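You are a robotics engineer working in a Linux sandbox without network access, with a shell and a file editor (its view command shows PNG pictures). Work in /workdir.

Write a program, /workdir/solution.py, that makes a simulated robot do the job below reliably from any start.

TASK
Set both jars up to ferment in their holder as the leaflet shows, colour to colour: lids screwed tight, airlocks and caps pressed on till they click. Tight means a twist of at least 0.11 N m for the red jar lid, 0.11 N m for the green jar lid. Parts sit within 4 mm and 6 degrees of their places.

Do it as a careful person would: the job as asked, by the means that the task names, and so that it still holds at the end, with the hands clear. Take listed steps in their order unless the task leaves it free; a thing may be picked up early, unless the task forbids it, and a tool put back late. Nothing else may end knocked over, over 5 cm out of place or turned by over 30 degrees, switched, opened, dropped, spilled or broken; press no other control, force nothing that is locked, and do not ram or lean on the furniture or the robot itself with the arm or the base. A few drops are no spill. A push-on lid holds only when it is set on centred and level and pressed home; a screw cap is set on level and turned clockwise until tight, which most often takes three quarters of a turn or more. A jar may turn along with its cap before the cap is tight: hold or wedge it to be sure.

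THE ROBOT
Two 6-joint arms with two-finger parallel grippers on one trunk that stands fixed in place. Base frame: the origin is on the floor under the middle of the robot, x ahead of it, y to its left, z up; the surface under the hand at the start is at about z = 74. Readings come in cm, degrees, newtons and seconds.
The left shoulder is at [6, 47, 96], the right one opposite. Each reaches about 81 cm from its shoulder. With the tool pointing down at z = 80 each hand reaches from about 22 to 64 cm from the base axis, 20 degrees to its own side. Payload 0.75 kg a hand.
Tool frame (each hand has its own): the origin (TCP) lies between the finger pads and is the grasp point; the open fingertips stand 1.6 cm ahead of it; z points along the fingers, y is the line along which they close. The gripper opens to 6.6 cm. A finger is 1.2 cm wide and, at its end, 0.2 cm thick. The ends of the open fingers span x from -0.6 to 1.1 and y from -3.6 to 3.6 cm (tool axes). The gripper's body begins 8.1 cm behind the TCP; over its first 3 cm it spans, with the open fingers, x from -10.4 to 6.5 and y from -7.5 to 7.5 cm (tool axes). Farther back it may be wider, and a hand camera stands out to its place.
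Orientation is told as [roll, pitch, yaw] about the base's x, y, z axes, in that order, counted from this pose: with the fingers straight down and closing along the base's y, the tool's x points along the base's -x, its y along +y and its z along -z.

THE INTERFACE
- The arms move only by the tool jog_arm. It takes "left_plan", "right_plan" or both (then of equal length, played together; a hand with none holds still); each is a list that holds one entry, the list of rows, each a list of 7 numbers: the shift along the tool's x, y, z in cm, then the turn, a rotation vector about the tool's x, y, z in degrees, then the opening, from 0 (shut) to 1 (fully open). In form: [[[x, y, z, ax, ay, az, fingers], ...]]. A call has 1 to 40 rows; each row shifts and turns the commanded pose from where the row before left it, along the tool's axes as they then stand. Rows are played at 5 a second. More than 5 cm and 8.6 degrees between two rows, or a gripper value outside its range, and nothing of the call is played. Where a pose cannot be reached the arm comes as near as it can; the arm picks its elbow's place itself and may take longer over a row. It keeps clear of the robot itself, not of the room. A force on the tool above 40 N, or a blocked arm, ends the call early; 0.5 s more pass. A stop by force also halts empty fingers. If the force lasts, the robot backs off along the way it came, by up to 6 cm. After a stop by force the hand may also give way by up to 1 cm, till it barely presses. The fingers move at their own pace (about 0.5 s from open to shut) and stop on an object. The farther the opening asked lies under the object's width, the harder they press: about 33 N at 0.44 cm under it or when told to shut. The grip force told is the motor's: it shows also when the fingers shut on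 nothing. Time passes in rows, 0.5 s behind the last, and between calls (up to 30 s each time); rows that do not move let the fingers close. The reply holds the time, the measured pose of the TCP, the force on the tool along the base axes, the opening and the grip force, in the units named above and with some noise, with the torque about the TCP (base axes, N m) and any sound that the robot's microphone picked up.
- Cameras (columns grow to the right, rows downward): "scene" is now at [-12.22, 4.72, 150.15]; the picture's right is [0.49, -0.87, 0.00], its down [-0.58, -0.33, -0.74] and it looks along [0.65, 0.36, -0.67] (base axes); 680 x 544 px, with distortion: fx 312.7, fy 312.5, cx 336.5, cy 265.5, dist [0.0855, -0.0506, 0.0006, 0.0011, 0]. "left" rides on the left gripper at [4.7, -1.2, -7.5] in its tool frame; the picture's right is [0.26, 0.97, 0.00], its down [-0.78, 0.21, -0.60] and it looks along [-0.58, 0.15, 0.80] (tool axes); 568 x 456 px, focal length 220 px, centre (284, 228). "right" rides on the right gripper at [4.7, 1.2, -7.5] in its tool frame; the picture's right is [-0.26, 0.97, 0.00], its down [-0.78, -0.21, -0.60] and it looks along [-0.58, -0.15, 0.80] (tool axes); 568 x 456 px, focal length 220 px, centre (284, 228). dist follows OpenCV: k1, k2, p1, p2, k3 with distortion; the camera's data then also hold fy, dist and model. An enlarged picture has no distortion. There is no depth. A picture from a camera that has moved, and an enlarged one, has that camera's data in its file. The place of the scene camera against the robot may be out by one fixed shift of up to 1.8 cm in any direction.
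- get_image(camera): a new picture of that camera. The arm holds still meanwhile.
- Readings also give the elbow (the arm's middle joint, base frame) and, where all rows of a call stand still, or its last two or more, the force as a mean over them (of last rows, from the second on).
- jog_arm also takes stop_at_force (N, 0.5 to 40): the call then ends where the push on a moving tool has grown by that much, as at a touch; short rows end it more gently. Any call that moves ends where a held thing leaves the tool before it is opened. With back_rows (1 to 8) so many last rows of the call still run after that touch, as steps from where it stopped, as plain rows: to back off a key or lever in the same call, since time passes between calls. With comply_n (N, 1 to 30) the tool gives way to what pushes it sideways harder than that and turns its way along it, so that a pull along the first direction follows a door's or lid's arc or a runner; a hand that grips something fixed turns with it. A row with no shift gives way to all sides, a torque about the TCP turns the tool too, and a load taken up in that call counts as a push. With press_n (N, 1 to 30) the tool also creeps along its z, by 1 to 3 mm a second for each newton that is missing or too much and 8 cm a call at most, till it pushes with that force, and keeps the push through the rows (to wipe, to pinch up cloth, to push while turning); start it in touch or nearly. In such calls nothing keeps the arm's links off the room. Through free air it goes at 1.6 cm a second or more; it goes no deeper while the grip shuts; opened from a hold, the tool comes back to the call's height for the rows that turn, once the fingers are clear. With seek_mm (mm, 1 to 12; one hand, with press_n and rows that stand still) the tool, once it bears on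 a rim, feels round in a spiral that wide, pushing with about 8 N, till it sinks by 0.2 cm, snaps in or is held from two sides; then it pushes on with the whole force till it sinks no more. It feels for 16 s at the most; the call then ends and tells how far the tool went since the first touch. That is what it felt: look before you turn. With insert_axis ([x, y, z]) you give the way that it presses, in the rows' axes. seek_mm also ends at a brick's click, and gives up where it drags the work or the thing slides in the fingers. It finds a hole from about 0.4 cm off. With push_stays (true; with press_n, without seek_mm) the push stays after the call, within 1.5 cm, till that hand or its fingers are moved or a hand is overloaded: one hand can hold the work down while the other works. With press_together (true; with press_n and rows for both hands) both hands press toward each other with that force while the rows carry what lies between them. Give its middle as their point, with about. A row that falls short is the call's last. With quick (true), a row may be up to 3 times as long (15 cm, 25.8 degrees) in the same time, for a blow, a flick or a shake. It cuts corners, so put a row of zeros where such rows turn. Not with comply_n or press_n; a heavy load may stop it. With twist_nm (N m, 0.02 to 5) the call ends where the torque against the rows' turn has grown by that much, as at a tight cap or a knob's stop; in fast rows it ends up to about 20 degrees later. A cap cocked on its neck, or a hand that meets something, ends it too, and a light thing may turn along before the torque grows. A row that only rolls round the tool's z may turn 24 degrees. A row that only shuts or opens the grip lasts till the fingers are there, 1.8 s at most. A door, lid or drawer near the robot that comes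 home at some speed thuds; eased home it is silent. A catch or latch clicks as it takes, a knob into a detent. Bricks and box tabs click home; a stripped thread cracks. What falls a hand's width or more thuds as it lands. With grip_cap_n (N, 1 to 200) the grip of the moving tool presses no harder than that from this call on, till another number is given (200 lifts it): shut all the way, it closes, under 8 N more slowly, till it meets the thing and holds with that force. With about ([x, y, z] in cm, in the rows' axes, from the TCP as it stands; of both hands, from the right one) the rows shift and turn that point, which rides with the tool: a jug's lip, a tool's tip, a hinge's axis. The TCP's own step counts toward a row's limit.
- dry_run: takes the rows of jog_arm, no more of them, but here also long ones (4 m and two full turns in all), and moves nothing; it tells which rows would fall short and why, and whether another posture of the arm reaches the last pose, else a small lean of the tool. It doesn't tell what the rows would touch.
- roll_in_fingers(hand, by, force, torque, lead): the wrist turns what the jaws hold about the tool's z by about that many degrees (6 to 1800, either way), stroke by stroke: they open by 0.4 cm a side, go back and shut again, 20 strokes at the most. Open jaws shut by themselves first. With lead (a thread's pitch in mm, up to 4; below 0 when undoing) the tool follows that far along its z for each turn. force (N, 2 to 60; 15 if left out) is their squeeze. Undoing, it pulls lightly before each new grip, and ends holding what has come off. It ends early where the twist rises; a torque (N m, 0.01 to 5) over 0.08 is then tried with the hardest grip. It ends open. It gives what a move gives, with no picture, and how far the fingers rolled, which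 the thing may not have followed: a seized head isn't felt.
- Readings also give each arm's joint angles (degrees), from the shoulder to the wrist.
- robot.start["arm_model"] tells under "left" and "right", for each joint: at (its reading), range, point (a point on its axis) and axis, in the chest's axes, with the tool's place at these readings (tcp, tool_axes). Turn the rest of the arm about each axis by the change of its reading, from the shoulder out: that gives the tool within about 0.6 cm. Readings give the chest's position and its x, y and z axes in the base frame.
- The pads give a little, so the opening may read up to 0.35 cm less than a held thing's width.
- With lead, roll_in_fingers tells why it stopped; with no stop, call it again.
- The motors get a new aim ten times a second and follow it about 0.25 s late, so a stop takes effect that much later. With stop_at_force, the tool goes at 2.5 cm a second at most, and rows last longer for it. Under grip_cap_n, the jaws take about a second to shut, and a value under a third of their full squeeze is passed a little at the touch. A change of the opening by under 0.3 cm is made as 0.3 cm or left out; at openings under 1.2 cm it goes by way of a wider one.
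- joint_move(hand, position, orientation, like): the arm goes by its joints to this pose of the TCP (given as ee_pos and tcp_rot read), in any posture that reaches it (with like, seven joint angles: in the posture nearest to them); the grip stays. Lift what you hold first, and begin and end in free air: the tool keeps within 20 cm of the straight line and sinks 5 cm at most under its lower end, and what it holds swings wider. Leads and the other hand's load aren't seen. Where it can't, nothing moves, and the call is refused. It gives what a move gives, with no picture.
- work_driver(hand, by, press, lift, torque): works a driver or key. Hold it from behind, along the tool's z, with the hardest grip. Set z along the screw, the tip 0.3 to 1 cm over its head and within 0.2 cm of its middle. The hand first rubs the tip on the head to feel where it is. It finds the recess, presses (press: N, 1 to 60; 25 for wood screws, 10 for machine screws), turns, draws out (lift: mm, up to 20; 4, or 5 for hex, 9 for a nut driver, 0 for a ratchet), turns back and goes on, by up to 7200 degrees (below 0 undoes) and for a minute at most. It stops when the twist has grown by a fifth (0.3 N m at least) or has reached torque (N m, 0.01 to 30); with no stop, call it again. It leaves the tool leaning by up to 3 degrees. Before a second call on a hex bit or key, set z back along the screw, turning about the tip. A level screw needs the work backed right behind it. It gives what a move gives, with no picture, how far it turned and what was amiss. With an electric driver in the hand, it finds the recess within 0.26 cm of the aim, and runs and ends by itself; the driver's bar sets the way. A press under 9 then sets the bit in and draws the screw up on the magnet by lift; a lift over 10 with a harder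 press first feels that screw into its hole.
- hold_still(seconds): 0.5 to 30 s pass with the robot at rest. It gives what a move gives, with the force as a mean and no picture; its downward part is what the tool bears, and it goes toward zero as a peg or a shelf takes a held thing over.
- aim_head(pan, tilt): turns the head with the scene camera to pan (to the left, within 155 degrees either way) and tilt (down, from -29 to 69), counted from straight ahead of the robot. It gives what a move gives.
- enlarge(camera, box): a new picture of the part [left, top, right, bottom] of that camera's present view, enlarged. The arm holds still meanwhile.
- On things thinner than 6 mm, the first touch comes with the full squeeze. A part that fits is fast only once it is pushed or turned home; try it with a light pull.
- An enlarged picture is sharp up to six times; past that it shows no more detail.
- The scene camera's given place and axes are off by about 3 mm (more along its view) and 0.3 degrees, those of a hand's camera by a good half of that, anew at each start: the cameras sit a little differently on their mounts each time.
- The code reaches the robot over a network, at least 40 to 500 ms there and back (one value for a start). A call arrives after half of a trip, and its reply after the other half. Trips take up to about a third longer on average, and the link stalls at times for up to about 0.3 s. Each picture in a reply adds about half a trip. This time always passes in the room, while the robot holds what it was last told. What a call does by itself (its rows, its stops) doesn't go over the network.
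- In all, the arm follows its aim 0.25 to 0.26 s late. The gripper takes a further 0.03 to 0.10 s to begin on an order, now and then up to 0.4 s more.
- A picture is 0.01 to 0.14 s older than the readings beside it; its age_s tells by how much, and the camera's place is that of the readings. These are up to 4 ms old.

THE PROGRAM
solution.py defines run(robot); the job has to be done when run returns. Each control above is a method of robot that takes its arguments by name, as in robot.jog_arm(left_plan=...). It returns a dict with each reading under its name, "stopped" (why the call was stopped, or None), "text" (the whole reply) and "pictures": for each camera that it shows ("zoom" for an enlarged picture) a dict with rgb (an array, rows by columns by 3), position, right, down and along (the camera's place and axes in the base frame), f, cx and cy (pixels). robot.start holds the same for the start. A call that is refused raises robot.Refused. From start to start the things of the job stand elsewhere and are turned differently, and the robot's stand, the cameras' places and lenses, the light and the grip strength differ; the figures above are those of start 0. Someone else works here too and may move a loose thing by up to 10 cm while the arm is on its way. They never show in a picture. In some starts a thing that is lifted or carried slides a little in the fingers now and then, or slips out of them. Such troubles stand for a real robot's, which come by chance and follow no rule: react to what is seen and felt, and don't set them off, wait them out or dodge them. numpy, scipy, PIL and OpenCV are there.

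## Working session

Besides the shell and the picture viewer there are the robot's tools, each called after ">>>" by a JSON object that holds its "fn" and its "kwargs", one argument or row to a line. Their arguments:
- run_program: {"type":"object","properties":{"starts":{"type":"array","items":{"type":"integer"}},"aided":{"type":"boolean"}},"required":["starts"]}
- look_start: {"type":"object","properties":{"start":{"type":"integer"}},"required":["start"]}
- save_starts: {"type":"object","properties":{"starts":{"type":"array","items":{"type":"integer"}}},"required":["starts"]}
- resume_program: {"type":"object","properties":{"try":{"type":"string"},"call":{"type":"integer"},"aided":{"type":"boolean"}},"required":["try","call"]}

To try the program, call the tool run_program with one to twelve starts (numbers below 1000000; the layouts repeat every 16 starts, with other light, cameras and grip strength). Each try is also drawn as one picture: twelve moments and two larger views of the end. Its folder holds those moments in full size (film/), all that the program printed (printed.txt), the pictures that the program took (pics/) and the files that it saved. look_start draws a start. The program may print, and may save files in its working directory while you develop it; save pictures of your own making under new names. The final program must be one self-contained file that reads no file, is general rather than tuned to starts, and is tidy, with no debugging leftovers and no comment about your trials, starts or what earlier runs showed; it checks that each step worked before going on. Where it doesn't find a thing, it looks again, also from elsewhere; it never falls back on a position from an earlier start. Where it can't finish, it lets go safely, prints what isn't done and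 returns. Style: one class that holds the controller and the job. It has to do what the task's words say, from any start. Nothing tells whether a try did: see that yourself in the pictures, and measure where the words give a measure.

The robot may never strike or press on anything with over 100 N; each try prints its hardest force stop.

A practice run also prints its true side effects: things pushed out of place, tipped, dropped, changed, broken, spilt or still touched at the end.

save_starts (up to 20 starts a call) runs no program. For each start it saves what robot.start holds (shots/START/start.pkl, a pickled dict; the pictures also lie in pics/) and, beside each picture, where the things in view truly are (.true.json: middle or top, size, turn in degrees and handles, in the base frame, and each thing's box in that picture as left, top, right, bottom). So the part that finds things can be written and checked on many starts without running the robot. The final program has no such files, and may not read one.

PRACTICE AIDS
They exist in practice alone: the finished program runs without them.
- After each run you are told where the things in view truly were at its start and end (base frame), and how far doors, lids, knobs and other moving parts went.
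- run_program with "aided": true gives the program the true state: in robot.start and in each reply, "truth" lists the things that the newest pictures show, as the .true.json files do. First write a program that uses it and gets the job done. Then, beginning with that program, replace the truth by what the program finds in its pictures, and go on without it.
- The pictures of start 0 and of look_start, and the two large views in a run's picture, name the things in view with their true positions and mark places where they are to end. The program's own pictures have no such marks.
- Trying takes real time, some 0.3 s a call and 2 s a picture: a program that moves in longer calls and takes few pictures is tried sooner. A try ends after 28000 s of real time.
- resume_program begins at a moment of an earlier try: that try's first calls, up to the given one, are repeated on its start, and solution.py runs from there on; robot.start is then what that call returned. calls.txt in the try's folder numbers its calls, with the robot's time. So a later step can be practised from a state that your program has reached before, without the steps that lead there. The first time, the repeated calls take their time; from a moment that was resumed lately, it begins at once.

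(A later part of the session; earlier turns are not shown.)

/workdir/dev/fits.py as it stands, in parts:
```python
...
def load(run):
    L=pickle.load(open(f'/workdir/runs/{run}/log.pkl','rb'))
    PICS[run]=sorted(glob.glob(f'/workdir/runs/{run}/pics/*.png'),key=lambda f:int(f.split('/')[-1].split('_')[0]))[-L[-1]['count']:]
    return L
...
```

```bash
cd /workdir; cat dev/src/b_vision.py; cat dev/src/c_survey.py
```

```text
# ---------------------------------------------------------------- the things and their looks

# Round things stand on their origin, with z as their axis. profile: (radius, height) of the outside;
# rings: sharp circular edges; paint: (radius, height, colour) samples, None being the thing's own colour.
SHAPES = {
    "jar": Record(profile=[(2.95, 0.3), (2.95, 9.0), (2.58, 10.3), (2.58, 11.52)],
                  rings=[(2.58, 11.52), (2.23, 11.52), (2.91, 0.12)],
                  paint=[(1.5, 7.4, None), (1.3, 6.4, None), (2.4, 11.52, "pale")]),
    "weight": Record(profile=[(2.05, 0.14), (2.05, 1.09), (0.68, 1.09), (0.68, 2.0), (0.8, 2.2), (0.8, 2.68),
                              (0.6, 2.89)],
                     rings=[(2.05, 0.14), (2.05, 1.09), (0.68, 1.15), (0.8, 2.68), (0.6, 2.89)],
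                     paint=[(1.7, 0.8, "pale"), (0.4, 2.2, "pale")]),
    "lid": Record(profile=[(2.925, 0), (2.925, 1.6), (2.82, 1.74), (1.09, 1.76), (1.09, 2.88)],
                  rings=[(2.925, 0.04), (2.82, 1.74), (1.09, 1.78), (1.09, 2.87), (0.51, 2.88)],
                  paint=[(2.5, 0.4, None), (2.4, 1.4, None), (0.7, 2.5, "dark")]),
    "airlock": Record(profile=[(0.38, 0), (0.47, 0.2), (0.47, 1.5), (0.89, 1.5), (1.65, 2.24), (1.63, 2.56),
                               (1.63, 6.82)],
                      rings=[(0.38, 0.0), (0.89, 1.5), (1.65, 2.24), (1.63, 2.56), (1.63, 6.82), (1.36, 6.82)],
                      paint=[(0.2, 0.6, None), (1.2, 2.8, None), (1.2, 4.4, None), (1.2, 6.2, None)]),
    "float": Record(profile=[(1.0, 0), (1.0, 3.18)], rings=[(1.0, 0.06), (1.01, 2.8), (0.99, 3.18)],
                    paint=[(0.4, 1.4, "pale"), (0.6, 3.1, "pale"), (0.3, 3.1, "pale")]),
    "cap": Record(profile=[(2.0, 0.1), (2.0, 1.3)], rings=[(2.0, 0.12), (2.0, 1.3)],
                  paint=[(1.6, 0.4, None), (1.4, 1.2, None)]),
}
# Wooden blocks: half length, half width, height; holes: distance from the middle and radius.
BLOCKS = {"holder": Record(size=(10.5, 5.0, 3.0), pitch=5.5, bore=3.05),
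          "rack": Record(size=(6.0, 2.5, 2.0), pitch=3.5, bore=0.55)}
LEAFLET = Record(lean=27.0, height=26.5, depth=19.5)
COLOURS = ["red", "green", "beet", "bean", "pale", "dark", "wood"]
FILLING = {"red": "beet", "green": "bean"}
SLOPES = 8


def make_thing(kind, colour, p, R=np.eye(3)):
    return Record(kind=kind, colour=colour, p=np.array(p, float), R=R)


def moved(thing, shift, turn=np.eye(3), pivot=0.0):
    return make_thing(thing.kind, thing.colour, turn @ (thing.p - pivot) + pivot + shift, turn @ thing.R)


def own_colour(kind, colour):
    return None if kind in ("weight", "float") else colour


def name_of(thing):
    return f"{thing.colour} {thing.kind}" if thing.colour else thing.kind


def height(thing):
    return BLOCKS[thing.kind].size[2] if thing.kind in BLOCKS else SHAPES[thing.kind].profile[-1][1]


def radius(thing):
    return max(r for r, _ in SHAPES[thing.kind].profile)


def point_on(thing, level):
    return thing.p + level * thing.R[:, 2]


def middle(thing):
    return point_on(thing, height(thing) / 2)


def is_lying(thing):
    return abs(thing.R[2, 2]) < 0.7


def circle(r, z, count, x=0.0):
    """Points and tangents."""
    angle = (np.arange(count) + 0.5) * 2 * np.pi / count
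    c, s = np.cos(angle), np.sin(angle)
    return np.c_[x + r * c, r * s, np.full(count, z)], np.c_[-s, c, np.zeros(count)]


def segment(a, b, step):
    """Points and tangents."""
    a, b = np.array(a, float), np.array(b, float)
    count = max(2, int(np.linalg.norm(b - a) / step))
    return a + np.outer((np.arange(count) + 0.5) / count, b - a), np.tile(b - a, (count, 1))


def outline(thing, eye):
    """Points and tangents of the edges of a thing that show from eye."""
    eye = thing.R.T @ (eye - thing.p)
    if thing.kind in BLOCKS:
        block = BLOCKS[thing.kind]
        corners = np.array([(-1, -1, 1), (1, -1, 1), (1, 1, 1), (-1, 1, 1)]) * block.size
        parts = [segment(corners[i - 1], corners[i], 0.4) for i in range(4)]
        parts += [circle(block.bore, block.size[2], int(12 + 16 * block.bore), side * block.pitch) for side in (-1, 1)]
        points, tangents = map(np.vstack, zip(*parts))
    else:
        shape = SHAPES[thing.kind]
        parts = [circle(r, z, int(np.clip(32 * r, 16, 64))) for r, z in shape.rings]
        for (r0, z0), (r1, z1) in zip(shape.profile, shape.profile[1:]):
            cosine = (r0 + (r1 - r0) * (eye[2] - z0) / (z1 - z0)) / span(eye) if z1 - z0 > 0.6 else 1.0
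            for side in (-1, 1) if abs(cosine) < 0.97 else ():
                out = heading(bearing(eye) + side * np.degrees(np.arccos(cosine)))
                parts.append(segment(r0 * out + z0 * UP, r1 * out + z1 * UP, 0.2))
        points, tangents = map(np.vstack, zip(*parts))
        rays = points[:, None] + unit(eye - points)[:, None] * np.geomspace(0.1, 8, 16)[:, None]
        radii, levels = np.array(shape.profile).T
        seen = (span(rays) > np.interp(rays[..., 2], levels, radii, left=0, right=0) - 0.02).all(1)
        points, tangents = points[seen], tangents[seen]
    return points @ thing.R.T + thing.p, tangents @ thing.R.T


def paint(thing):
    """Points of a thing and the colour (index) that a picture should show at each."""
    if thing.kind in BLOCKS:
        block = BLOCKS[thing.kind]
        x, y, z = np.array(block.size) - [0.6, 0.6, 0]
        patches = [(segment((-x, y, z), (x, y, z), 2)[0], "wood"), (segment((0, -y, z), (0, y, z), 1)[0], "wood")]
        for side, colour in ((-1, "red"), (1, "green")):
            if thing.kind == "holder":
                patches.append((segment((2.7 * side, -4, z), (8.3 * side, -4, z), 0.4)[0], colour))
            else:
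                patches.append((circle(0.15, z, 6, side * block.pitch)[0], "dark"))
    else:
        own = FILLING[thing.colour] if thing.kind == "jar" else thing.colour
        patches = [(circle(r, z, int(5 + 5 * r))[0], colour or own) for r, z, colour in SHAPES[thing.kind].paint]
    points = np.vstack([points for points, _ in patches]) @ thing.R.T + thing.p
    return points, np.concatenate([np.full(len(points), COLOURS.index(colour)) for points, colour in patches])


# ---------------------------------------------------------------- pictures

def project(camera, points):
    local = (np.atleast_2d(points) - camera.eye) @ camera.axes.T
    return camera.f * local[:, :2] / np.maximum(local[:, 2:], 0.1) + camera.centre


def back_project(camera, pixels, level):
    rays = np.c_[(np.atleast_2d(pixels) - camera.centre) / camera.f, np.ones(len(pixels))] @ camera.axes
    return camera.eye + rays * (level - camera.eye[2]) / np.minimum(rays[:, 2:], -1e-3)


def pixel_motion(camera, points, pivot):
    """How the points' pixels follow a shift and a turn about pivot (points x 2 x 6)."""
    local = (points - camera.eye) @ camera.axes.T
    depth = np.maximum(local[:, 2, None, None], 0.1)
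    shift = camera.f / depth * (camera.axes[:2] - local[:, :2, None] / depth * camera.axes[2])
    return np.concatenate([shift, np.radians(np.cross((points - pivot)[:, None], shift))], axis=2)


def camera_of(picture):
    return Record(eye=np.array(picture["position"], float), f=float(picture["f"]),
                  axes=np.array([picture["right"], picture["down"], picture["along"]], float),
                  centre=np.array([picture["cx"], picture["cy"]]) - 0.5, size=np.array(picture["rgb"].shape[1::-1]),
                  rgb=picture["rgb"])


def white_balance(rgb):
    """Gains that give the table's wood its usual colour and brightness."""
    hue, saturation, value = cv2.split(cv2.cvtColor(rgb.astype(np.float32), cv2.COLOR_RGB2HSV))
    wood = (hue > 14) & (hue < 45) & (saturation > 0.3) & (value > 50)
    if wood.mean() < 0.05:
        return np.ones(3, np.float32)
    return (np.array([153, 108, 72]) / np.median(rgb[wood], axis=0)).astype(np.float32)


def make_view(camera, rgb, gains):
    """A picture with its cues: one map for each slope of edge and for each colour."""
    view = Record(**{**vars(camera), "rgb": rgb}, blurred={})
    view.image = cv2.GaussianBlur(rgb * gains, (0, 0), 1.0)
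    view.light = cv2.GaussianBlur(view.image, (0, 0), 6) + 20
    view.hidden = ~cv2.erode(rgb.any(2).astype(np.uint8), np.ones((5, 5))).astype(bool)
    dx, dy = (opponent(cv2.Sobel(view.image, -1, *order) / 4 / view.light) for order in ((1, 0), (0, 1)))
    xx, yy, xy = (dx * dx).sum(2), (dy * dy).sum(2), (dx * dy).sum(2)
    slope, strength = np.arctan2(2 * xy, xx - yy), np.minimum(np.sqrt(xx + yy) / 0.12, 1)
    cues = [strength * np.clip(4 * np.cos(slope - np.float32(2 * np.pi * k / SLOPES)) - 2.6, 0, 1) for k in range(SLOPES)]
    hue, saturation, value = cv2.split(cv2.cvtColor(view.image, cv2.COLOR_RGB2HSV))
    hue, lit = (hue + 120) % 360 - 120, value > 15
    cues += [lit & (abs(hue) < 12) & (saturation > 0.45), lit & (abs(hue - 120) < 32) & (saturation > 0.25),
             lit & (abs(hue + 9) < 25) & (saturation > 0.15), lit & (abs(hue - 68) < 24) & (saturation > 0.15),
             (saturation < 0.27) & (value > 85), value < np.maximum(62, 0.5 * view.light.max(2)),
             (abs(hue - 30) < 15) & (saturation > 0.25)]
    view.cues = (np.dstack(cues) * 255).astype(np.uint8)
    return view


def opponent(rgb):
    return rgb @ np.array([[1 / 3, 1.5, 0], [1 / 3, -1.5, 1], [1 / 3, 0, -1]], np.float32)


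def colour_map(view, colour):
    return view.cues[..., SLOPES + COLOURS.index(colour)] > 0


def silhouette(view, thing, margin):
    points = outline(thing, view.eye)[0]
    return hull_mask(view, np.vstack([points, points - height(thing) * UP]) if thing.kind in BLOCKS else points, margin)


def hull_mask(view, points, margin):
    hull = cv2.convexHull(np.clip(project(view, points), -5000, 5000).astype(np.int32))
    mask = cv2.fillConvexPoly(np.zeros(view.hidden.shape, np.uint8), hull, 1)
    return cv2.polylines(mask, [hull], True, 1, 2 * margin + 1) > 0


def hide(view, mask):
    """Takes a region out of the evidence."""
    view.hidden = view.hidden | mask
    view.blurred = {}


def sample(view, blur, pixels, channels):
    """Cues (0 to 1) at the pixels; what is hidden or outside the picture counts as doubtful."""
    if blur not in view.blurred:
        cues = np.pad(np.where(view.hidden[..., None], 90, view.cues), ((1, 1), (1, 1), (0, 0)), constant_values=90)
        view.blurred[blur] = cv2.GaussianBlur(cues, (0, 0), blur)
    column, row = np.moveaxis(np.clip(pixels + 1.5, 0, view.size + 1).astype(int), -1, 0)
    return view.blurred[blur][row, column, channels] / 255


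def in_frame(camera, points, margin):
    pixels = project(camera, points)
    inside = ((pixels >= margin) & (pixels < camera.size - margin)).all(1)
    return inside & ((points - camera.eye) @ camera.axes[2] > 1)


def shows(view, points):
    seen = in_frame(view, points, 4)
    column, row = project(view, points[seen]).astype(int).T
    seen[seen] = ~view.hidden[row, column]
    return seen


def edge_model(view, things, pivot):
    """The things' visible edge points, with their pixels, normals and pixel motions."""
    points, tangents = map(np.vstack, zip(*[outline(thing, view.eye) for thing in things]))
    motion = pixel_motion(view, points, pivot)
    normals = unit(np.einsum("nij,nj->ni", motion[..., :3], tangents))[:, ::-1] * [1, -1]
    return points, project(view, points), normals, motion


def template(view, things, most):
    """Points of the things, the cue that each should meet, and its weight."""
    points, _, normals, _ = edge_model(view, things, things[0].p)
    spots, colours = map(np.concatenate, zip(*[paint(thing) for thing in things]))
    slopes = np.round(np.arctan2(normals[:, 1], normals[:, 0]) * SLOPES / np.pi).astype(int) % SLOPES
    edges = np.flatnonzero(in_frame(view, points, -20))
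    edges = edges[::len(edges) // most + 1]
    weights = np.r_[np.full(len(edges), 0.6 / max(len(edges), 1)), np.full(len(spots), 0.4 / len(spots))]
    return np.vstack([points[edges], spots]), np.r_[slopes[edges], SLOPES + colours], weights


def search(view, things, freedom, pivot, tries, random):
    """The shift and turn about pivot, within about twice its freedom, that lays the things best on the cues."""
    points, channels, weights = template(view, things, 250)
    pixels = project(view, points).astype(np.float32)
    motion = (pixel_motion(view, points, pivot) @ freedom).astype(np.float32)
    best, scatter = np.zeros(6), np.eye(6)
    for count in (tries, tries // 3, tries // 3, tries // 3, tries // 3):
        guesses = np.vstack([best, random.standard_normal((count, 6)) @ np.linalg.cholesky(scatter).T + best])
        flow = (guesses.astype(np.float32) @ motion.reshape(-1, 6).T).reshape(len(guesses), -1, 2)
        wander = np.median(flow.std(0))
        blur = 6 if wander > 20 else 3 if wander > 7 else 1.5
        scores = sample(view, blur, pixels + flow, channels) @ weights - 0.003 * (guesses ** 2).sum(1)
        elite = guesses[np.argsort(-scores)[:16]]
        best = elite[0]
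        scatter = (elite - best).T @ (elite - best) / len(elite) + np.eye(6) / 900
    return freedom @ best


def edge_offsets(view, pixels, normals, reach):
    """Distance along each normal to the likeliest edge nearby, and that edge's strength."""
    steps = np.arange(-2 * reach - 2, 2 * reach + 2.1, 0.5)

    def along(image, aside):
        at = (pixels + aside * normals[:, ::-1] * [1, -1])[:, None] + normals[:, None] * steps[:, None]
        return cv2.remap(image, at.astype(np.float32), None, cv2.INTER_LINEAR, borderMode=cv2.BORDER_REPLICATE)

    colour = sum(along(view.image, aside) for aside in (-1.5, 0, 1.5)) / 3
    strength = np.linalg.norm(opponent((colour[:, 4:] - colour[:, :-4]) / along(view.light, 0)[:, 2:-2]), axis=2)
    before, here, after = strength[:, :-2], strength[:, 1:-1], strength[:, 2:]
    steps = steps[3:-3]
    merit = ((here >= before) & (here > after)) * np.minimum(here, 0.3) * np.exp(-0.5 * (steps / reach) ** 2)
    pick = np.arange(len(pixels)), merit.argmax(1)
    peak = 0.25 * (before - after)[pick] / np.minimum((before - 2 * here + after)[pick], -1e-6)
    return steps[pick[1]] + np.clip(peak, -0.5, 0.5), np.where(merit[pick] > 0, here[pick], 0)


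def fit(view, things, spread, pivot, yaw=0.0, tries=(1200, 600, 600)):
    """Fits the things, as one body, to the picture: as they stand, and after a search with each number of tries.

    spread says how far they may shift along and turn about (at pivot) the base axes turned by yaw. The result
    holds the moved things, that shift and turn, and a quality from 0 to 1: how much of their edges and colours
    the picture confirms.
    """
    freedom, random = np.kron(np.eye(2), rotation(0, 0, yaw)) * np.maximum(spread, 1e-3), np.random.default_rng(0)
    stiffness = np.linalg.inv(freedom @ freedom.T)
    guesses = [np.zeros(6)] + [search(view, things, freedom, pivot, count, random) for count in tries]
    return max((settle(view, things, guess, stiffness, pivot) for guess in guesses), key=lambda result: result.merit)


def settle(view, things, guess, stiffness, pivot):
    """Draws the things from a guessed shift and turn on to the nearest edges."""
    shift, turn = guess[:3], rotation(*guess[3:])
    result = Record(things=things, shift=shift, turn=turn, quality=0.0, merit=-1.0, thing=things[0])
    for reach in (5, 4, 3, 2, 2, 1.5):
        points, pixels, normals, motion = edge_model(view, [moved(t, shift, turn, pivot) for t in things], pivot + shift)
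        seen = shows(view, points)
        if seen.sum() < 20:
            return result
        slope = np.einsum("ni,nij->nj", normals[seen], motion[seen])
        offset, strength = edge_offsets(view, pixels[seen], normals[seen], reach)
        step = np.zeros(6)
        for _ in range(6):
            weight = np.minimum(strength / 0.1, 1) / (1 + (3 * (offset - slope @ step) / reach) ** 2) / 4
            step = np.linalg.solve(slope.T * weight @ slope + stiffness,
                                   slope.T * weight @ offset - stiffness @ np.r_[shift, rotvec(turn)])
        shift, turn = shift + step[:3], rotation(*step[3:]) @ turn
    things = [moved(t, shift, turn, pivot) for t in things]
    spots, colours = map(np.concatenate, zip(*[paint(thing) for thing in things]))
    met = (abs(offset - slope @ step) < 1.3) & (strength > 0.03)
    painted = sample(view, 1.5, project(view, spots), SLOPES + colours)[shows(view, spots)]
    quality = 0.6 * met.sum() / (len(met) + 0.15 * (~seen).sum()) + 0.4 * painted.sum() / (len(painted) + 1)
    change = np.r_[shift, rotvec(turn)]
    return Record(things=things, shift=shift, turn=turn, quality=quality, thing=things[0],
                  merit=quality - 0.004 * change @ stiffness @ change)


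# ---------------------------------------------------------------- the map of the table

TABLE_AREA = (17.0, 90.0, -36.0, 72.0)
TABLE_MIDDLE = np.array([50.0, 15.0, TABLE])


def mosaic(tiles):
    """Joins pictures from one place into a view that looks straight down, a millimetre to the pixel."""
    near, far, right, left = TABLE_AREA
    eye, size = tiles[0].eye, np.array([10 * (left - right), 10 * (far - near)], int)
    camera = Record(eye=eye, axes=np.array([[0.0, -1, 0], [-1, 0, 0], [0, 0, -1]]), f=10 * (eye[2] - TABLE),
                    centre=10 * np.array([left - eye[1], far - eye[0]]), size=size)
    ground = back_project(camera, np.indices(size[::-1]).reshape(2, -1).T[:, ::-1], TABLE)
    total, weights = 0.0, 1e-6
    for tile in tiles:
        pixels = np.clip(project(tile, ground), -9, 9999).reshape(size[1], size[0], 2).astype(np.float32)
        weight = np.clip(np.minimum(pixels, tile.size - 1 - pixels).min(2, keepdims=True), 0, 40) ** 2
        total = total + cv2.remap(tile.rgb, pixels, None, cv2.INTER_LINEAR) * weight
        weights = weights + weight
    rgb = np.round(total / weights).astype(np.uint8)
    return make_view(camera, rgb, white_balance(rgb))


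def resting(kind, colour, place, yaw=None):
    """A thing on the table at this place: upright, or lying with its axis along yaw."""
    thing = make_thing(kind, colour, [place[0], place[1], TABLE])
    if yaw is None:
        return thing
    thing.R = rotation(0, 0, yaw) @ rotation(0, 90, 0)
    thing.p += radius(thing) * UP - height(thing) / 2 * thing.R[:, 2]
    return thing


def spot(view, kind, colour, centre=TABLE_MIDDLE):
    """Looks all over a mosaic for a thing resting on the table; returns the fit that it confirms best."""
    yaws, turns = np.arange(0, 360, 6), kind in BLOCKS or kind == "airlock"
    if kind in BLOCKS:
        marks = [("red", (-5.5, -4, 3)), ("green", (5.5, -4, 3))] if kind == "holder" else [("dark", (-3.5, 0, 2))]
        forms = [(make_thing(kind, None, centre, rotation(0, 0, yaw)), tint, rotation(0, 0, yaw) @ at)
                 for tint, at in marks for yaw in yaws]
    elif kind == "airlock":
        forms = [(resting(kind, colour, centre, yaw), colour, 1.6 * UP) for yaw in yaws[::2]]
    else:
        marks = {"jar": [(0, 0, 7)], "float": [(0, 0, 3.1)]}.get(kind, [(-1.6, 0, 1.3), (1.6, 0, 1.3)])
        tint = FILLING[colour] if kind == "jar" else colour or "pale"
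        forms = [(resting(kind, colour, centre), tint, np.array(at)) for at in marks]
    seeds = {tint: 4 * np.argwhere((colour_map(view, tint) & ~view.hidden)[::4, ::4])[:, ::-1] for _, tint, _ in forms}
    guesses = []
    for thing, tint, at in forms:
        shifts = back_project(view, seeds[tint][::len(seeds[tint]) * len(forms) // 120000 + 1], TABLE + at[2]) - at - centre
        points, channels, weights = template(view, [thing], 70)
        flow = (shifts @ pixel_motion(view, points, centre)[..., :3].reshape(-1, 3).T).reshape(len(shifts), len(points), 2)
        cues = sample(view, 3 if turns else 1.5, (project(view, points) + flow).astype(np.float32), channels) * weights
        scores = cues[:, channels < SLOPES].sum(1) * (0.1 + cues[:, channels >= SLOPES].sum(1))
        guesses += [(scores[i], thing, shifts[i]) for i in np.argsort(-scores)[:600 // len(forms)]]
    shortlist = []
    for _, thing, shift in sorted(guesses, key=lambda guess: -guess[0]):
        guess = moved(thing, shift)
        if len(shortlist) < 7 and all(span(guess.p - t.p) > 1.5 or abs(guess.R - t.R).max() > 0.4 for t in shortlist):
            shortlist.append(guess)
    spread = np.array([0.5, 0.5, 0, 0, 0, 5 * turns])
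    return max([fit(view, [guess], spread, middle(guess), tries=[1200]) for guess in shortlist] + [Record(quality=0.0)],
               key=lambda result: result.quality)


def spot_from_hand(view, world, kind, colour):
    """Looks for a part that is not on the map in a picture from a hand camera."""
    flat = mosaic([view])
    for thing in world.things:
        hide(flat, silhouette(flat, thing, 2))
    result = spot(flat, kind, colour, back_project(view, [view.centre], TABLE)[0])
    if result.quality < 0.45 or room_to(world, middle(result.thing)[None]) < 0.8:
        return Record(quality=0.0)
    return fit(view, result.things, np.array([0.4, 0.4, 0.1, 0, 0, 4 * is_lying(result.thing)]), middle(result.thing))


def find_leaflets(view):
    """The leaning sheets, as the two ends of their foot lines, and the part of the picture that they cover."""
    pale = cv2.morphologyEx(colour_map(view, "pale").astype(np.uint8), cv2.MORPH_CLOSE, np.ones((7, 7)))
    pale = cv2.morphologyEx(pale, cv2.MORPH_OPEN, np.ones((3, 3)))
    pale[:40] = 0
    leaflets, covered = [], np.zeros(pale.shape, np.uint8)
    for contour in cv2.findContours(pale, cv2.RETR_EXTERNAL, cv2.CHAIN_APPROX_NONE)[0]:
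        if cv2.contourArea(contour) < 6000 or contour[:, 0, 1].min() > 100:
            continue
        column, row = contour[::2, 0].T
        rim = back_project(view, contour[::2, 0], TABLE)
        ahead = (np.roll(rim, -4, 0) - np.roll(rim, 4, 0))[:, 1] < -1.2
        ahead &= view.cues[row, column, :SLOPES].max(1) > 240
        if ahead.sum() < 20:
            continue
        votes = []
        for yaw in np.arange(-25, 25, 0.5):
            depth = rim[ahead] @ heading(yaw)
            agree = (abs(depth[:, None] - depth) < 0.2).sum(1)
            votes.append((agree.max(), yaw, depth[agree.argmax()]))
        _, yaw, depth = max(votes)
        on_foot = rim[abs(rim @ heading(yaw) - depth) < 0.4] @ heading(yaw + 90)
        ends = np.array([depth * heading(yaw) + side * heading(yaw + 90) + TABLE * UP
                         for side in (on_foot.min(), on_foot.max())])
        leaflets.append(Record(foot=ends.mean(0), R=rotation(0, 0, yaw), half=np.ptp(on_foot) / 2))
        top = ends + LEAFLET.height * (UP + np.tan(np.radians(LEAFLET.lean)) * heading(yaw))
        cv2.fillConvexPoly(covered, cv2.convexHull(project(view, np.vstack([ends, top])).astype(np.int32)), 1)
    return leaflets, cv2.dilate(covered, np.ones((5, 5))) > 0


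def find_clutter(view, things):
    """Columns (x, y, top) of whatever else stands among or beyond the things: not wood, and not accounted for."""
    odd = ~colour_map(view, "wood") | colour_map(view, "bean") | (view.image.max(2) < 35)
    odd = cv2.morphologyEx((odd & ~view.hidden).astype(np.uint8), cv2.MORPH_OPEN, np.ones((5, 5)))
    odd = np.pad(cv2.dilate(odd, np.ones((9, 9))), 1)
    near, right, _ = np.min([thing.p for thing in things], axis=0)
    cells = np.array([(x, y, TABLE) for x in np.arange(max(near, 26), 80) for y in np.arange(right, TABLE_AREA[3])])
    top, solid = np.zeros(len(cells)), True
    for level in np.arange(0.0, 5.6, 0.5):
        column, row = np.clip(project(view, cells + level * UP) + 1.5, 0, view.size + 1).astype(int).T
        solid = solid & (odd[row, column] > 0)
        top[solid] = level
    return (cells + np.outer(top, UP))[top > 0.9]


def read_table(view, wanted, earlier, stacked):
    """Finds the holder, the wanted (kind, colour) things, the leaflets and other clutter in the head's mosaic.

    earlier is the last such map, if any; stacked gives, for a holder, the parts that stand in it.
    """
    sag = earlier.sag if earlier else 0.0
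    view.eye = view.eye - sag * UP
    hide(view, find_leaflets(view)[1])
    result = spot(view, "holder", None)
    if result.quality < 0.45:
        raise RuntimeError("the holder is not to be seen")
    holder = result.thing
    if not earlier:
        level = fit(view, [holder], [2, 2, 1.5, 0, 0, 3], middle(holder), tries=()).shift
        sag, holder, view.eye = level[2], moved(holder, level * [1, 1, 0]), view.eye - level[2] * UP
    table = Record(holder=holder, things=[], sag=sag, leaflets=earlier.leaflets if earlier else find_leaflets(view)[0])
    for thing in sum(stacked(holder).values(), []):
        hide(view, silhouette(view, thing, 3))
    order = ["jar", "lid", "airlock", "weight", "cap", "float", "rack"]
    for kind, colour in sorted(wanted + [("rack", None)], key=lambda entry: order.index(entry[0])):
        result = spot(view, kind, colour)
        if result.quality > 0.6:
            table.things.append(result.thing)
            hide(view, silhouette(view, result.thing, 2))
    hide(view, silhouette(view, holder, 2))
    table.clutter = find_clutter(view, table.things + [holder])
    table.ground = earlier.ground if earlier else [middle(thing) for thing in table.things + [holder]]
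    return table
```

```bash
cd /workdir/dev; ls; ls ../runs | tail -20; cat steps.py tr.py fits.py track.py; cat debug.py
```

```text
bias.py
bias2.py
build.py
cal1.py
cal2.py
cal3.pkl
cal3.py
cal4.py
cal5.py
debug.py
e1.py
e10.py
e2.py
e3.py
e4.py
e5.py
e6.py
e7.py
e8.py
e9.py
ed.py
fit0.py
fits.py
lagfit.py
lagview.py
lib0.py
lib1.py
lib2.py
lint.py
m1.py
mk.sh
mos.py
old_f_job_032.py
p2.py
quant.py
refine.py
refit.py
sh.py
src
steps.py
stiff.py
t1.py
t2.py
t_plan.py
t_survey.py
tabs.pkl
tmp.py
tr.py
track.py
util.py
x1.py
x2.py
021_start12
021_start5
021_start9
022_start0
023_start0
024_start0
025_start0
026_start0
027_start0
028_start0
029_start0
030_start0
031_start0
032_start0
033_start1
033_start2
033_start3
033_start4
033_start5
033_start6
# usage: steps.py RUN... -> one-line outline of the steps
import sys,re
for run in sys.argv[1:]:
    o=run+': '; k=0
    for l in open(f'/workdir/runs/{run}/trace.txt'):
        m=re.match(r'\s*\[(\d+)\] (?:t\d+ cpu\d+ )?(.*)',l)
        if not m: continue
        n,s=m[1],m[2].strip()
        if s.startswith('install'): o+=f' | {n} '+s[8:].replace(' green','G').replace(' red','R')
        elif s.startswith('tilt'): o+=' t'+s.split()[1]
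        elif s.startswith('line_up'): o+=' L'
        elif s.startswith('TROUBLE'): o+=f' !{n}({s[8:].replace("the ","")[:32]})'
        elif s.startswith(('ferry','scout','calibrate r','press_from')): o+=f' {s.split()[0][:5]}'
    print(o)
# usage: tr.py RUN [lo hi] [all]  -> condensed trace (only last of a row of creep/sink lines)
import sys,re
a=sys.argv; lo,hi=(int(a[2]),int(a[3])) if len(a)>3 else (0,10**6)
L=[l.rstrip() for l in open(f'/workdir/runs/{a[1]}/trace.txt')]
n=0
for l,nx in zip(L,L[1:]+['']):
    m=re.match(r'\s*\[(\d+)\]',l); n=int(m[1]) if m else n
    if not lo<=n<=hi: continue
    if 'all' not in a and any(k in l and k in nx for k in('  creep','  sink')): continue
    print(re.sub(r'\s+',' ',l).replace('[ ','[').replace(' ]',']').replace('turn [-0. 0. 0.]','').replace('x1 ',' ')[:190])
# usage: fits.py RUN 'filter on d,i' cols  -> overlays of logged fits
import sys,pickle,glob; sys.path.insert(0,'/workdir/dev')
from util import sheet
exec(''.join(open(f).read() for f in sorted(glob.glob('/workdir/dev/src/*.py'))))
np.set_printoptions(precision=2,suppress=True,linewidth=200)
PICS={}
def load(run):
    L=pickle.load(open(f'/workdir/runs/{run}/log.pkl','rb'))
    PICS[run]=sorted(glob.glob(f'/workdir/runs/{run}/pics/*.png'),key=lambda f:int(f.split('/')[-1].split('_')[0]))[-L[-1]['count']:]
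    return L
def view_of(run,d):
    rgb=cv2.imread(PICS[run][d['pic']])[...,::-1].copy()
    v=make_view(Record(**d['cam']),rgb,d['gains']); hide(v,np.unpackbits(d['hidden'])[:rgb.shape[0]*rgb.shape[1]].reshape(rgb.shape[:2])>0); return v
def overlay(v,things,im=None,col=(0,255,255),scale=1):
    if im is None:
        im=v.rgb.copy(); im[v.hidden]=im[v.hidden]*.6+[0,0,60]
        if scale>1: im=cv2.resize(im,None,fx=scale,fy=scale,interpolation=cv2.INTER_CUBIC)
    for t in things:
        for u in project(v,outline(t,v.eye)[0]):
            if abs(u).max()<5000: cv2.circle(im,tuple(int(round(x*16)) for x in (u+.5)*scale-.5),14,col,-1,cv2.LINE_AA,4)
    return im
def label(im,s):
    im=im[::-1,::-1].copy(); cv2.putText(im,s,(5,22),0,.7,(0,0,0),4); cv2.putText(im,s,(5,22),0,.7,(255,255,0),2); return im
def show(ims,c):
    w=min(ims[0].shape[1],1700//c); sheet(ims,c,size=(w,w*456//568))
if __name__=='__main__':
    run=sys.argv[1]; P={}
    for i,d in enumerate(x for x in load(run) if x['type']=='fit'):
        n=d['n']; k=d['things'][0].kind
        if eval(sys.argv[2]): P.setdefault(d['pic'],[]).append(d)
    ims=[]
    for pic,D in P.items():
        v=view_of(run,D[0]); im=None
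        for d,col in zip(D,[(0,255,255),(255,0,255),(255,255,0),(0,0,255)]*3): im=overlay(v,d['out'],im,col)
        ims.append(label(im,f"{D[0]['n']} "+' '.join(f"{d['things'][0].kind}{d['quality']:.2f}" for d in D)))
    show(ims,int(sys.argv[3]) if len(sys.argv)>3 else 4)
# usage: track.py RUN name [lo hi] -> true path of a thing
import sys,pickle,numpy as np
L=pickle.load(open(f'/workdir/runs/{sys.argv[1]}/log.pkl','rb')); lo,hi=map(int,sys.argv[3:5]) if len(sys.argv)>3 else (0,1e9); last={}; step=float(sys.argv[5]) if len(sys.argv)>5 else .5
for d in L:
    if d['type']=='call' and lo<=d['n']<=hi and d['reply'].get('truth'):
        T=[t for t in d['reply']['truth'] if t['name']==sys.argv[2]]
        for i,t in enumerate(T):
            c=np.array(t['centre'])
            if all(np.linalg.norm(c-x)>step for x in last.values()): print(d['n'],t['centre'],'tilt',t['tilt'],'yaw',t['yaw'],'tcp',d['reply'].get('left_ee_pos'),d['reply'].get('left_opening')); last[i]=c


# ---- development only
import pickle, time, traceback, base64, zlib
np.set_printoptions(precision=2, suppress=True, linewidth=200)
LOG = []
STATE = None
TRACE = open('trace.txt', 'w')
def trace(*a): print(*a, file=TRACE, flush=True)


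class Spy:
    def __init__(s, robot, n=0):
        s.r, s.start, s.Refused, s.n, s.pic, s.truth = robot, robot.start, robot.Refused, n, -1, robot.start.get('truth')
        s.t = robot.start.get('time_s', 0)

    def __getattr__(s, name):
        def call(**k):
            s.n += 1
            r = getattr(s.r, name)(**k)
            s.t = r.get('time_s', s.t)
            if r.get('pictures'): s.pic += 1
            if r.get('truth'): s.truth = r['truth']
            odd = [x for x in r['text'].split('\n') if x.strip() and ('out of reach' in x or not x.startswith(('time', 'left', 'right', 'chest', 'head ', 'truth')))]
            if name in ('jog_arm', 'hold_still', 'joint_move') and odd: trace(f'   [{s.n}]', odd)
            LOG.append(dict(type='call', n=s.n, name=name, args=k, reply={a: b for a, b in r.items() if a not in ('pictures', 'text')}, odd=odd))
            return r
        return call


def snap(t): return Record(**{k: np.copy(v) if isinstance(v, np.ndarray) else v for k, v in vars(t).items()})


_fit = fit
def fit(view, things, spread, pivot, yaw=0.0, tries=(1200, 600, 600)):
    r = _fit(view, things, spread, pivot, yaw, tries)
    if hasattr(view, 'q'):
        LOG.append(dict(type='fit', n=SPY.n, pic=SPY.pic, cam={k: getattr(view, k) for k in ('eye', 'axes', 'f', 'centre', 'size', 'q')}, gains=view.gains,
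                        hidden=np.packbits(view.hidden), things=[snap(t) for t in things], spread=spread, pivot=pivot, yaw=yaw, tries=tries,
                        out=[snap(t) for t in r.things], quality=r.quality, truth=SPY.truth))
        trace(f"   [{SPY.n}] fit {things[0].kind}x{len(things)} q{r.quality:.2f} shift {r.shift} turn {rotvec(r.turn).round(1)}")
    return r


_make_view = make_view
def make_view(camera, rgb, gains):
    v = _make_view(camera, rgb, gains); v.gains = gains
    return v


def note(*a): trace(f'   [{SPY.n}]', *a)


def traced(name):
    inner = getattr(Fermenter, name)
    def outer(self, *a, **k):
        if name == 'install':
            a2 = (self.step.kind, self.step.colour)
            if not self.step.seating: LOG.append(dict(type='state', n=SPY.n, step=a2, state=pickle.dumps({x: y for x, y in vars(self).items() if x not in ('robot', 'reading')})))
        trace(f"[{SPY.n}] t{SPY.t:.0f} cpu{time.process_time():.0f} {name}", *[x if isinstance(x, str) else getattr(x, 'name', getattr(x, 'kind', '')) for x in (a2 if name == 'install' else a)])
        try:
            return inner(self, *a, **k)
        finally:
            if name == 'calibrate': trace('   errors', a[0].errors, 'gains', a[0].gains, 'bias', a[0].bias.ravel())
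    setattr(Fermenter, name, outer)


for _n in ('survey', 'calibrate', 'install', 'pick', 'ferry', 'line_up', 'check', 'take_stock', 'free_hands', 'screw', 'press', 'press_from_above', 'put_down', 'scout', 'clear_ahead'):
    if hasattr(Fermenter, _n): traced(_n)


def run(robot):
    global SPY
    SPY = Spy(robot, STATE[0] if STATE else 0)
    try:
        if STATE:
            job = Fermenter(SPY); vars(job).update(pickle.loads(zlib.decompress(base64.b64decode(STATE[1])))); job.robot = SPY
            job.reading = robot.start if 'left_ee_pos' in robot.start else robot.hold_still(seconds=0.5)
            SPY.n += 'left_ee_pos' not in robot.start
        else:
            job = Fermenter(SPY)
        job.run()
        SPY.hold_still(seconds=0.5); SPY.get_image(camera='scene')
        LOG.append(dict(type='end', arms=job.arms, world=job.world))
    except Exception:
        traceback.print_exc(file=__import__('sys').stdout)
    finally:
        LOG.append(dict(type='pics', count=SPY.pic + 1))
        pickle.dump(LOG, open('log.pkl', 'wb'))
```

```bash
cd /workdir/dev; python3 steps.py 033_start3 033_start4 033_start6 033_start1| cut -c1-2500
```

```text
033_start3:  | 36 jarR t25 L L L L L L !219(red jar does not go in) | 237 jarR t30 L | 295 jarG t25 L L | 367 weightR t25 L L L L L L !508(weight does not go in) | 526 weightR t30 L L L L L L !673(weight does not go in) | 691 weightR t20 L L L L L L !812(weight does not go in) | 829 weightR t35 L L L L L L | 993 weightG t25 L | 1046 lidR t25 L L L L L L !1237(red lid does not go in) | 1254 lidR t30 L | 1345 lidG t25 L L | 1453 airlockR ferry calib t60 L | 1534 airlockG ferry t60 L | 1598 floatR t30 !1606(float is not between fingers) | 1618 floatR t30 !1626(float is not between fingers) | 1638 floatR t30 L L !1715(left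 arm was stopped: stopped in) | 1733 floatR t25 L L L L L L !1821(float does not go in) | 1838 floatR t20 L L L | 1910 floatG t45 L | 1956 capR t25 L press !2009(red cap does not click) | 2018 capR press !2033(red cap does not click) | 2042 capR press !2057(red cap does not click) | 2066 capR press !2081(red cap does not click) | 2090 capR press !2105(red cap does not click) | 2114 capR press !2129(red cap does not click) | 2138 capG t25 L L L L L L
033_start4:  | 36 jarG t25 !40(green jar is not where it was) | 49 jarG t25 L L L L L L !146(green jar does not go in) | 164 jarG t30 L L L L L L !297(green jar does not go in) | 315 jarG t35 L L L L L L !477(green jar does not go in) | 495 jarG t20 L L L L L L !578(green jar does not go in) | 596 jarG t25 L L L L L L !707(green jar does not go in) | 725 jarR t25 L | 788 weightR t25 L | 839 lidR t25 L | 907 airlockR t55 L | 949 floatR t25 L L | 1011 capR t25 L L press !1099(red cap does not click) | 1108 capR press
033_start6:  | 36 jarR t25 L L | 107 jarG t25 L | 157 weightR t25 L L L L L L !310(weight does not go in) | 327 weightR t20 L !340(red jar is not where it was) | 356 weightR t30 L !369(red jar is not where it was) | 386 weightR t35 L L L L L L !532(weight does not go in) | 550 weightR t40 L L L L L L !766(weight does not go in) | 784 weightR t30 L L L L L !885(left arm was stopped: row 4 (row) | 902 weightG t25 L L L L | 1049 lidG t25 L L | 1164 airlockG ferry calib t60 L | 1243 floatG t25 L L L | 1331 capG t25 L L L L press !1458(green cap does not click) | 1467 capG press !1490(green cap does not click) | 1499 capG press
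033_start1:  | 37 jarG t30 L L L L L L !168(green jar does not go in) !170(left arm was stopped: stopped in) !172(left arm was stopped: stopped in) | 190 jarG t35 L L L L L L !328(green jar does not go in) | 346 jarG t40 L L L L L L !502(green jar does not go in) | 520 jarG t30 L L L L L L !684(green jar does not go in) !686(left arm was stopped: stopped in) !688(left arm was stopped: stopped in) | 706 jarR t25 L L L L L L !855(red jar does not go in) | 873 jarR t30 L L L L | 1013 weightR t25 L L L L L L !1207(weight does not go in) | 1225 weightR t30 L L | 1302 lidR t25 L L | 1413 airlockR t70 L | 1454 floatR t25 L | 1513 capR ferry calib t25 L
```

```bash
cd /workdir/dev; python3 tr.py 033_start3 219 296 | cut -c1-150; python3 track.py 033_start3 "jar holder" 0 3000 .5 | head; python3 - <<'E'
import pickle
L=pickle.load(open('/workdir/runs/033_start3/log.pkl','rb'))
for d in L:
    if d['type']=='call' and d['reply'].get('truth'):
        print([t['name'] for t in d['reply']['truth']]); break
E
```

```text
 [219] TROUBLE the red jar does not go in
[219] t319 cpu23 free_hands
[219] t319 cpu23 take_stock
[219] t319 cpu23 survey
 [229] loose ['green jar', 'red lid', 'green lid', 'red airlock', 'green airlock', 'weight', 'weight', 'red cap', 'green cap', 'float', 'float']
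[229] t332 cpu29 put_down jar
 [237] fit jar q0.83 shift [0.3 -0.46 -0.09] 
[237] t356 cpu29 install jar red
 [237] tilt 30 cost 0.6
[237] t356 cpu30 pick jar
 [241] fit jar q0.87 shift [0.02 0. -0.02] 
 [243] grasp error [-0.1 -0.1 -0.02] force [-4.0, 2.4, 2.3]
 [244] width 5.78
[246] t377 cpu30 line_up
 [250] fit jar q0.77 shift [-0.14 -0.01 0.04] turn [0.2 -0.1 -0.]
 [250] fit holder q0.71 shift [-0.01 0.06 -0.09] turn [-0. 0.1 -0.1]
 [250] miss [-0.38 0.48 -2.64] radial -0.61 lean 0.8
 [254] fit jar q0.76 shift [0.01 -0. -0.] turn [0. 0.1 -0.]
 [254] fit holder q0.71 shift [0.01 -0. -0.01] turn [-0. 0. -0.1]
 [254] miss [-0.49 0.38 -2.68] radial -0.62 lean 0.6
 [258] fit jar q0.78 shift [-0.06 0.06 0.04] turn [-0.3 -0.5 0.]
 [258] fit holder q0.70 shift [-0. 0.01 0.01] turn [-0. 0. -0.1]
 [258] miss [-0.49 0.43 -2.86] radial -0.65 lean 1.4
 [262] fit jar q0.76 shift [0.06 -0.06 -0.05] turn [0.3 0.5 -0.]
 [262] fit holder q0.71 shift [-0. -0.02 -0.] turn [-0. 0. -0.1]
 [262] miss [-0.44 0.39 -2.72] radial -0.59 lean 0.1
 [273] creep [-0.02 0.04 -0.49]
 [275] fit jar q0.79 shift [0.03 -0.01 -0.02] turn [0.1 0.3 -0.]
 [275] fit holder q0.76 shift [0. -0.01 0.] turn [-0. 0. -0.]
 [275] close miss [0.01 0.02 -0.39]
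 [288] sink [0.07 -0.04 2.15] behind 0.02 [-0.9, -0.2, 2.4]
[293] t435 cpu32 check
 [295] fit jar q0.76 shift [0.18 -0.04 0.04] turn [0.4 0.6 0.]
 [295] fit holder q0.73 shift [0.06 0. 0.05] turn [0. -0. 0.]
[295] t436 cpu32 install jar green
 [295] tilt 25 cost 0.1
[295] t436 cpu33 pick jar
1 [46.3, 7.7, 75.5] tilt 0 yaw 155.0 tcp [27.14, 10.17, 106.32] 6.61
['jar holder', 'beet jar', 'glass weight', 'airlock float', 'bean jar', 'glass weight', 'airlock float', 'red jar lid', 'red airlock', 'red airlock cap', 'green jar lid', 'green airlock', 'green airlock cap', 'drying block']
```

```bash
cd /workdir/dev; python3 tr.py 033_start4 36 200 | cut -c1-150
```

```text
 [36] fit holderx9 q0.84 shift [0.12 -0.05 0.17] turn [0.1 0.4 0.]
 errors [0.85 0.15 0.74 2.72 -3.02 1.4 -1.59 0.17 0.5 0.04 0.11 -0.16 -0.27 -0.06 -0.02] gains [1.23 1.3 1.33] bias [0.01 0.22 0.11 -0.18 -0.03 0.15 0
[36] t84 cpu13 clear_ahead
 [36] red lid later costs 0.0
 [36] red airlock later costs 0.6
 [36] green airlock later costs 0.0
 [36] weight later costs 0.0
 [36] green cap later costs 0.0
[36] t84 cpu18 install jar green
 [36] tilt 25 cost 0.2
[36] t84 cpu19 pick jar
 [40] fit jar q0.31 shift [-1.75 0.84 -0.2] turn [0. -0. -0.]
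 [40] TROUBLE the green jar is not where it was
[40] t100 cpu19 free_hands
[40] t100 cpu19 take_stock
[40] t100 cpu19 survey
 [49] loose ['red jar', 'green jar', 'red lid', 'green lid', 'red airlock', 'green airlock', 'weight', 'weight', 'red cap', 'green cap', 'float', 'flo
[49] t107 cpu26 install jar green
 [49] tilt 25 cost 0.4
[49] t107 cpu26 pick jar
 [53] fit jar q0.74 shift [0.22 -0.04 -0.04] turn [0. 0. -0.]
 [55] grasp error [-0.15 -0.06 0.] force [-3.9, 0.2, 1.8]
 [56] width 5.82
[59] t142 cpu27 line_up
 [63] fit jar q0.73 shift [-0.14 -0.05 -0.02] turn [0.3 0.3 0.]
 [63] fit holder q0.77 shift [-0.01 -0.03 -0.15] turn [-0. 0. -0.1]
 [63] miss [-0.04 0.32 -2.21] radial -0.26 lean 0.4
 [74] creep [-0.02 0.01 -0.2]
 [76] fit jar q0.70 shift [-0.02 0.03 0.] turn [0.2 -0. -0.]
 [76] fit holder q0.76 shift [0.01 0.01 0.] turn [0. -0. -0.]
 [76] close miss [0.01 -0.02 -0.21]
 [78] sink [-0.02 0.09 -0.28] behind 0.32 [4.5, -4.3, -2.8]
[79] t167 cpu27 line_up
 [83] fit jar q0.72 shift [0.01 -0.02 -0.] turn [-0.2 -0. -0.]
 [83] fit holder q0.76 shift [-0.02 0.01 -0.02] turn [0. 0. -0.1]
 [83] miss [-0.36 0.21 -2.19] radial -0.40 lean 0.3
 [89] creep [-0.38 0.24 -0.02]
 [91] fit jar q0.71 shift [-0. 0.01 -0.] turn [0.1 0. -0.]
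 [91] fit holder q0.77 shift [0.01 -0.01 0.01] turn [0. -0. -0.]
 [91] close miss [-0.37 0.21 0.]
[92] t184 cpu28 line_up
 [96] fit jar q0.70 shift [-0. -0.01 0.] turn [-0. -0. 0.]
 [96] fit holder q0.77 shift [-0.02 -0.02 0.02] turn [-0. 0. -0.2]
 [96] miss [-0.28 0.15 -1.93] radial -0.31 lean 0.1
 [101] creep [-0.15 0.01 -0.15]
 [103] fit jar q0.68 shift [0. 0. -0.] 
 [103] fit holder q0.77 shift [0.02 0.02 -0.01] 
 [103] close miss [-0.12 0.03 -0.17]
[104] t199 cpu29 line_up
 [108] fit jar q0.71 shift [-0. -0. 0.] turn [-0. -0. -0.]
 [108] fit holder q0.77 shift [0.01 0.01 -0.02] turn [0. 0. -0.1]
 [108] miss [-0.13 0.37 -2.14] radial -0.36 lean 0.1
 [114] creep [-0.11 0.05 0.09]
 [116] fit jar q0.69 shift [-0.01 0.03 -0.] turn [0.2 0.1 -0.]
 [116] fit holder q0.75 shift [-0.01 -0.01 0.] turn [0. -0. -0.]
 [116] close miss [-0.1 -0.02 0.09]
[117] t216 cpu29 line_up
 [121] fit jar q0.71 shift [0.01 -0.03 -0.] turn [-0.2 -0.1 -0.]
 [121] fit holder q0.77 shift [0. -0.04 -0.] turn [0. 0. -0.1]
 [121] miss [-0.22 0.6 -2.01] radial -0.59 lean 0.3
 [125] fit jar q0.72 shift [0.01 -0. -0.] turn [-0. 0.1 0.]
 [125] fit holder q0.77 shift [0. 0.02 -0.] turn [-0. 0. -0.1]
 [125] miss [-0.37 0.36 -2.02] radial -0.51 lean 0.2
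 [129] creep [-0.31 0. 0.22]
 [131] fit jar q0.69 shift [-0. 0.01 0.] turn [0. 0. -0.]
 [131] fit holder q0.75 shift [0.01 0.01 0.] turn [0. -0. -0.]
 [131] close miss [-0.29 0. 0.2]
[132] t235 cpu30 line_up
 [136] fit jar q0.71 shift [0.01 -0.01 -0.] turn [-0. -0. -0.]
 [136] fit holder q0.76 shift [-0.01 -0.01 0.] turn [0. 0. -0.1]
 [136] miss [-0.25 0.12 -2.01] radial -0.26 lean 0.2
 [143] creep [0.01 -0.08 -0.11]
 [145] fit jar q0.70 shift [-0.02 0.03 0.] turn [0.2 -0. -0.]
 [145] fit holder q0.76 shift [-0.02 -0.01 0.] turn [0. -0. -0.]
 [145] close miss [0.01 -0.13 -0.14]
 [146] TROUBLE the green jar does not go in
[146] t253 cpu31 free_hands
[146] t253 cpu31 take_stock
[146] t253 cpu31 survey
 [156] loose ['red jar', 'red lid', 'green lid', 'red airlock', 'green airlock', 'weight', 'weight', 'red cap', 'green cap', 'float', 'float']
[156] t269 cpu38 put_down jar
 [164] fit jar q0.79 shift [0.64 -0.22 -0.12] turn [0. 0. 0.]
[164] t296 cpu38 install jar green
 [164] tilt 30 cost 0.4
[164] t296 cpu39 pick jar
 [168] fit jar q0.77 shift [-0.02 0.01 0.03] turn [0. 0. -0.]
 [170] grasp error [-0.12 0.08 -0.04] force [-3.9, 1.6, 1.5]
 [171] width 5.82
[173] t320 cpu39 line_up
 [177] fit jar q0.74 shift [-0.1 -0.03 0.] turn [0.2 0.2 -0.]
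 [177] fit holder q0.74 shift [-0.03 0.01 -0.14] turn [-0. 0.1 -0.1]
 [177] miss [0.23 0.27 -2.5] radial -0.03 lean 0.4
 [191] creep [-0.02 0. -0.32]
 [193] fit jar q0.68 shift [-0. 0.01 -0.] turn [0.1 -0. -0.]
 [193] fit holder q0.75 shift [0. -0.02 0.01] turn [0. 0. -0.]
 [193] close miss [0. -0.05 -0.28]
 [196] sink [-0.03 0.08 -0.31] behind 0.42 [1.2, -0.3, -1.9]
[197] t350 cpu40 line_up
```

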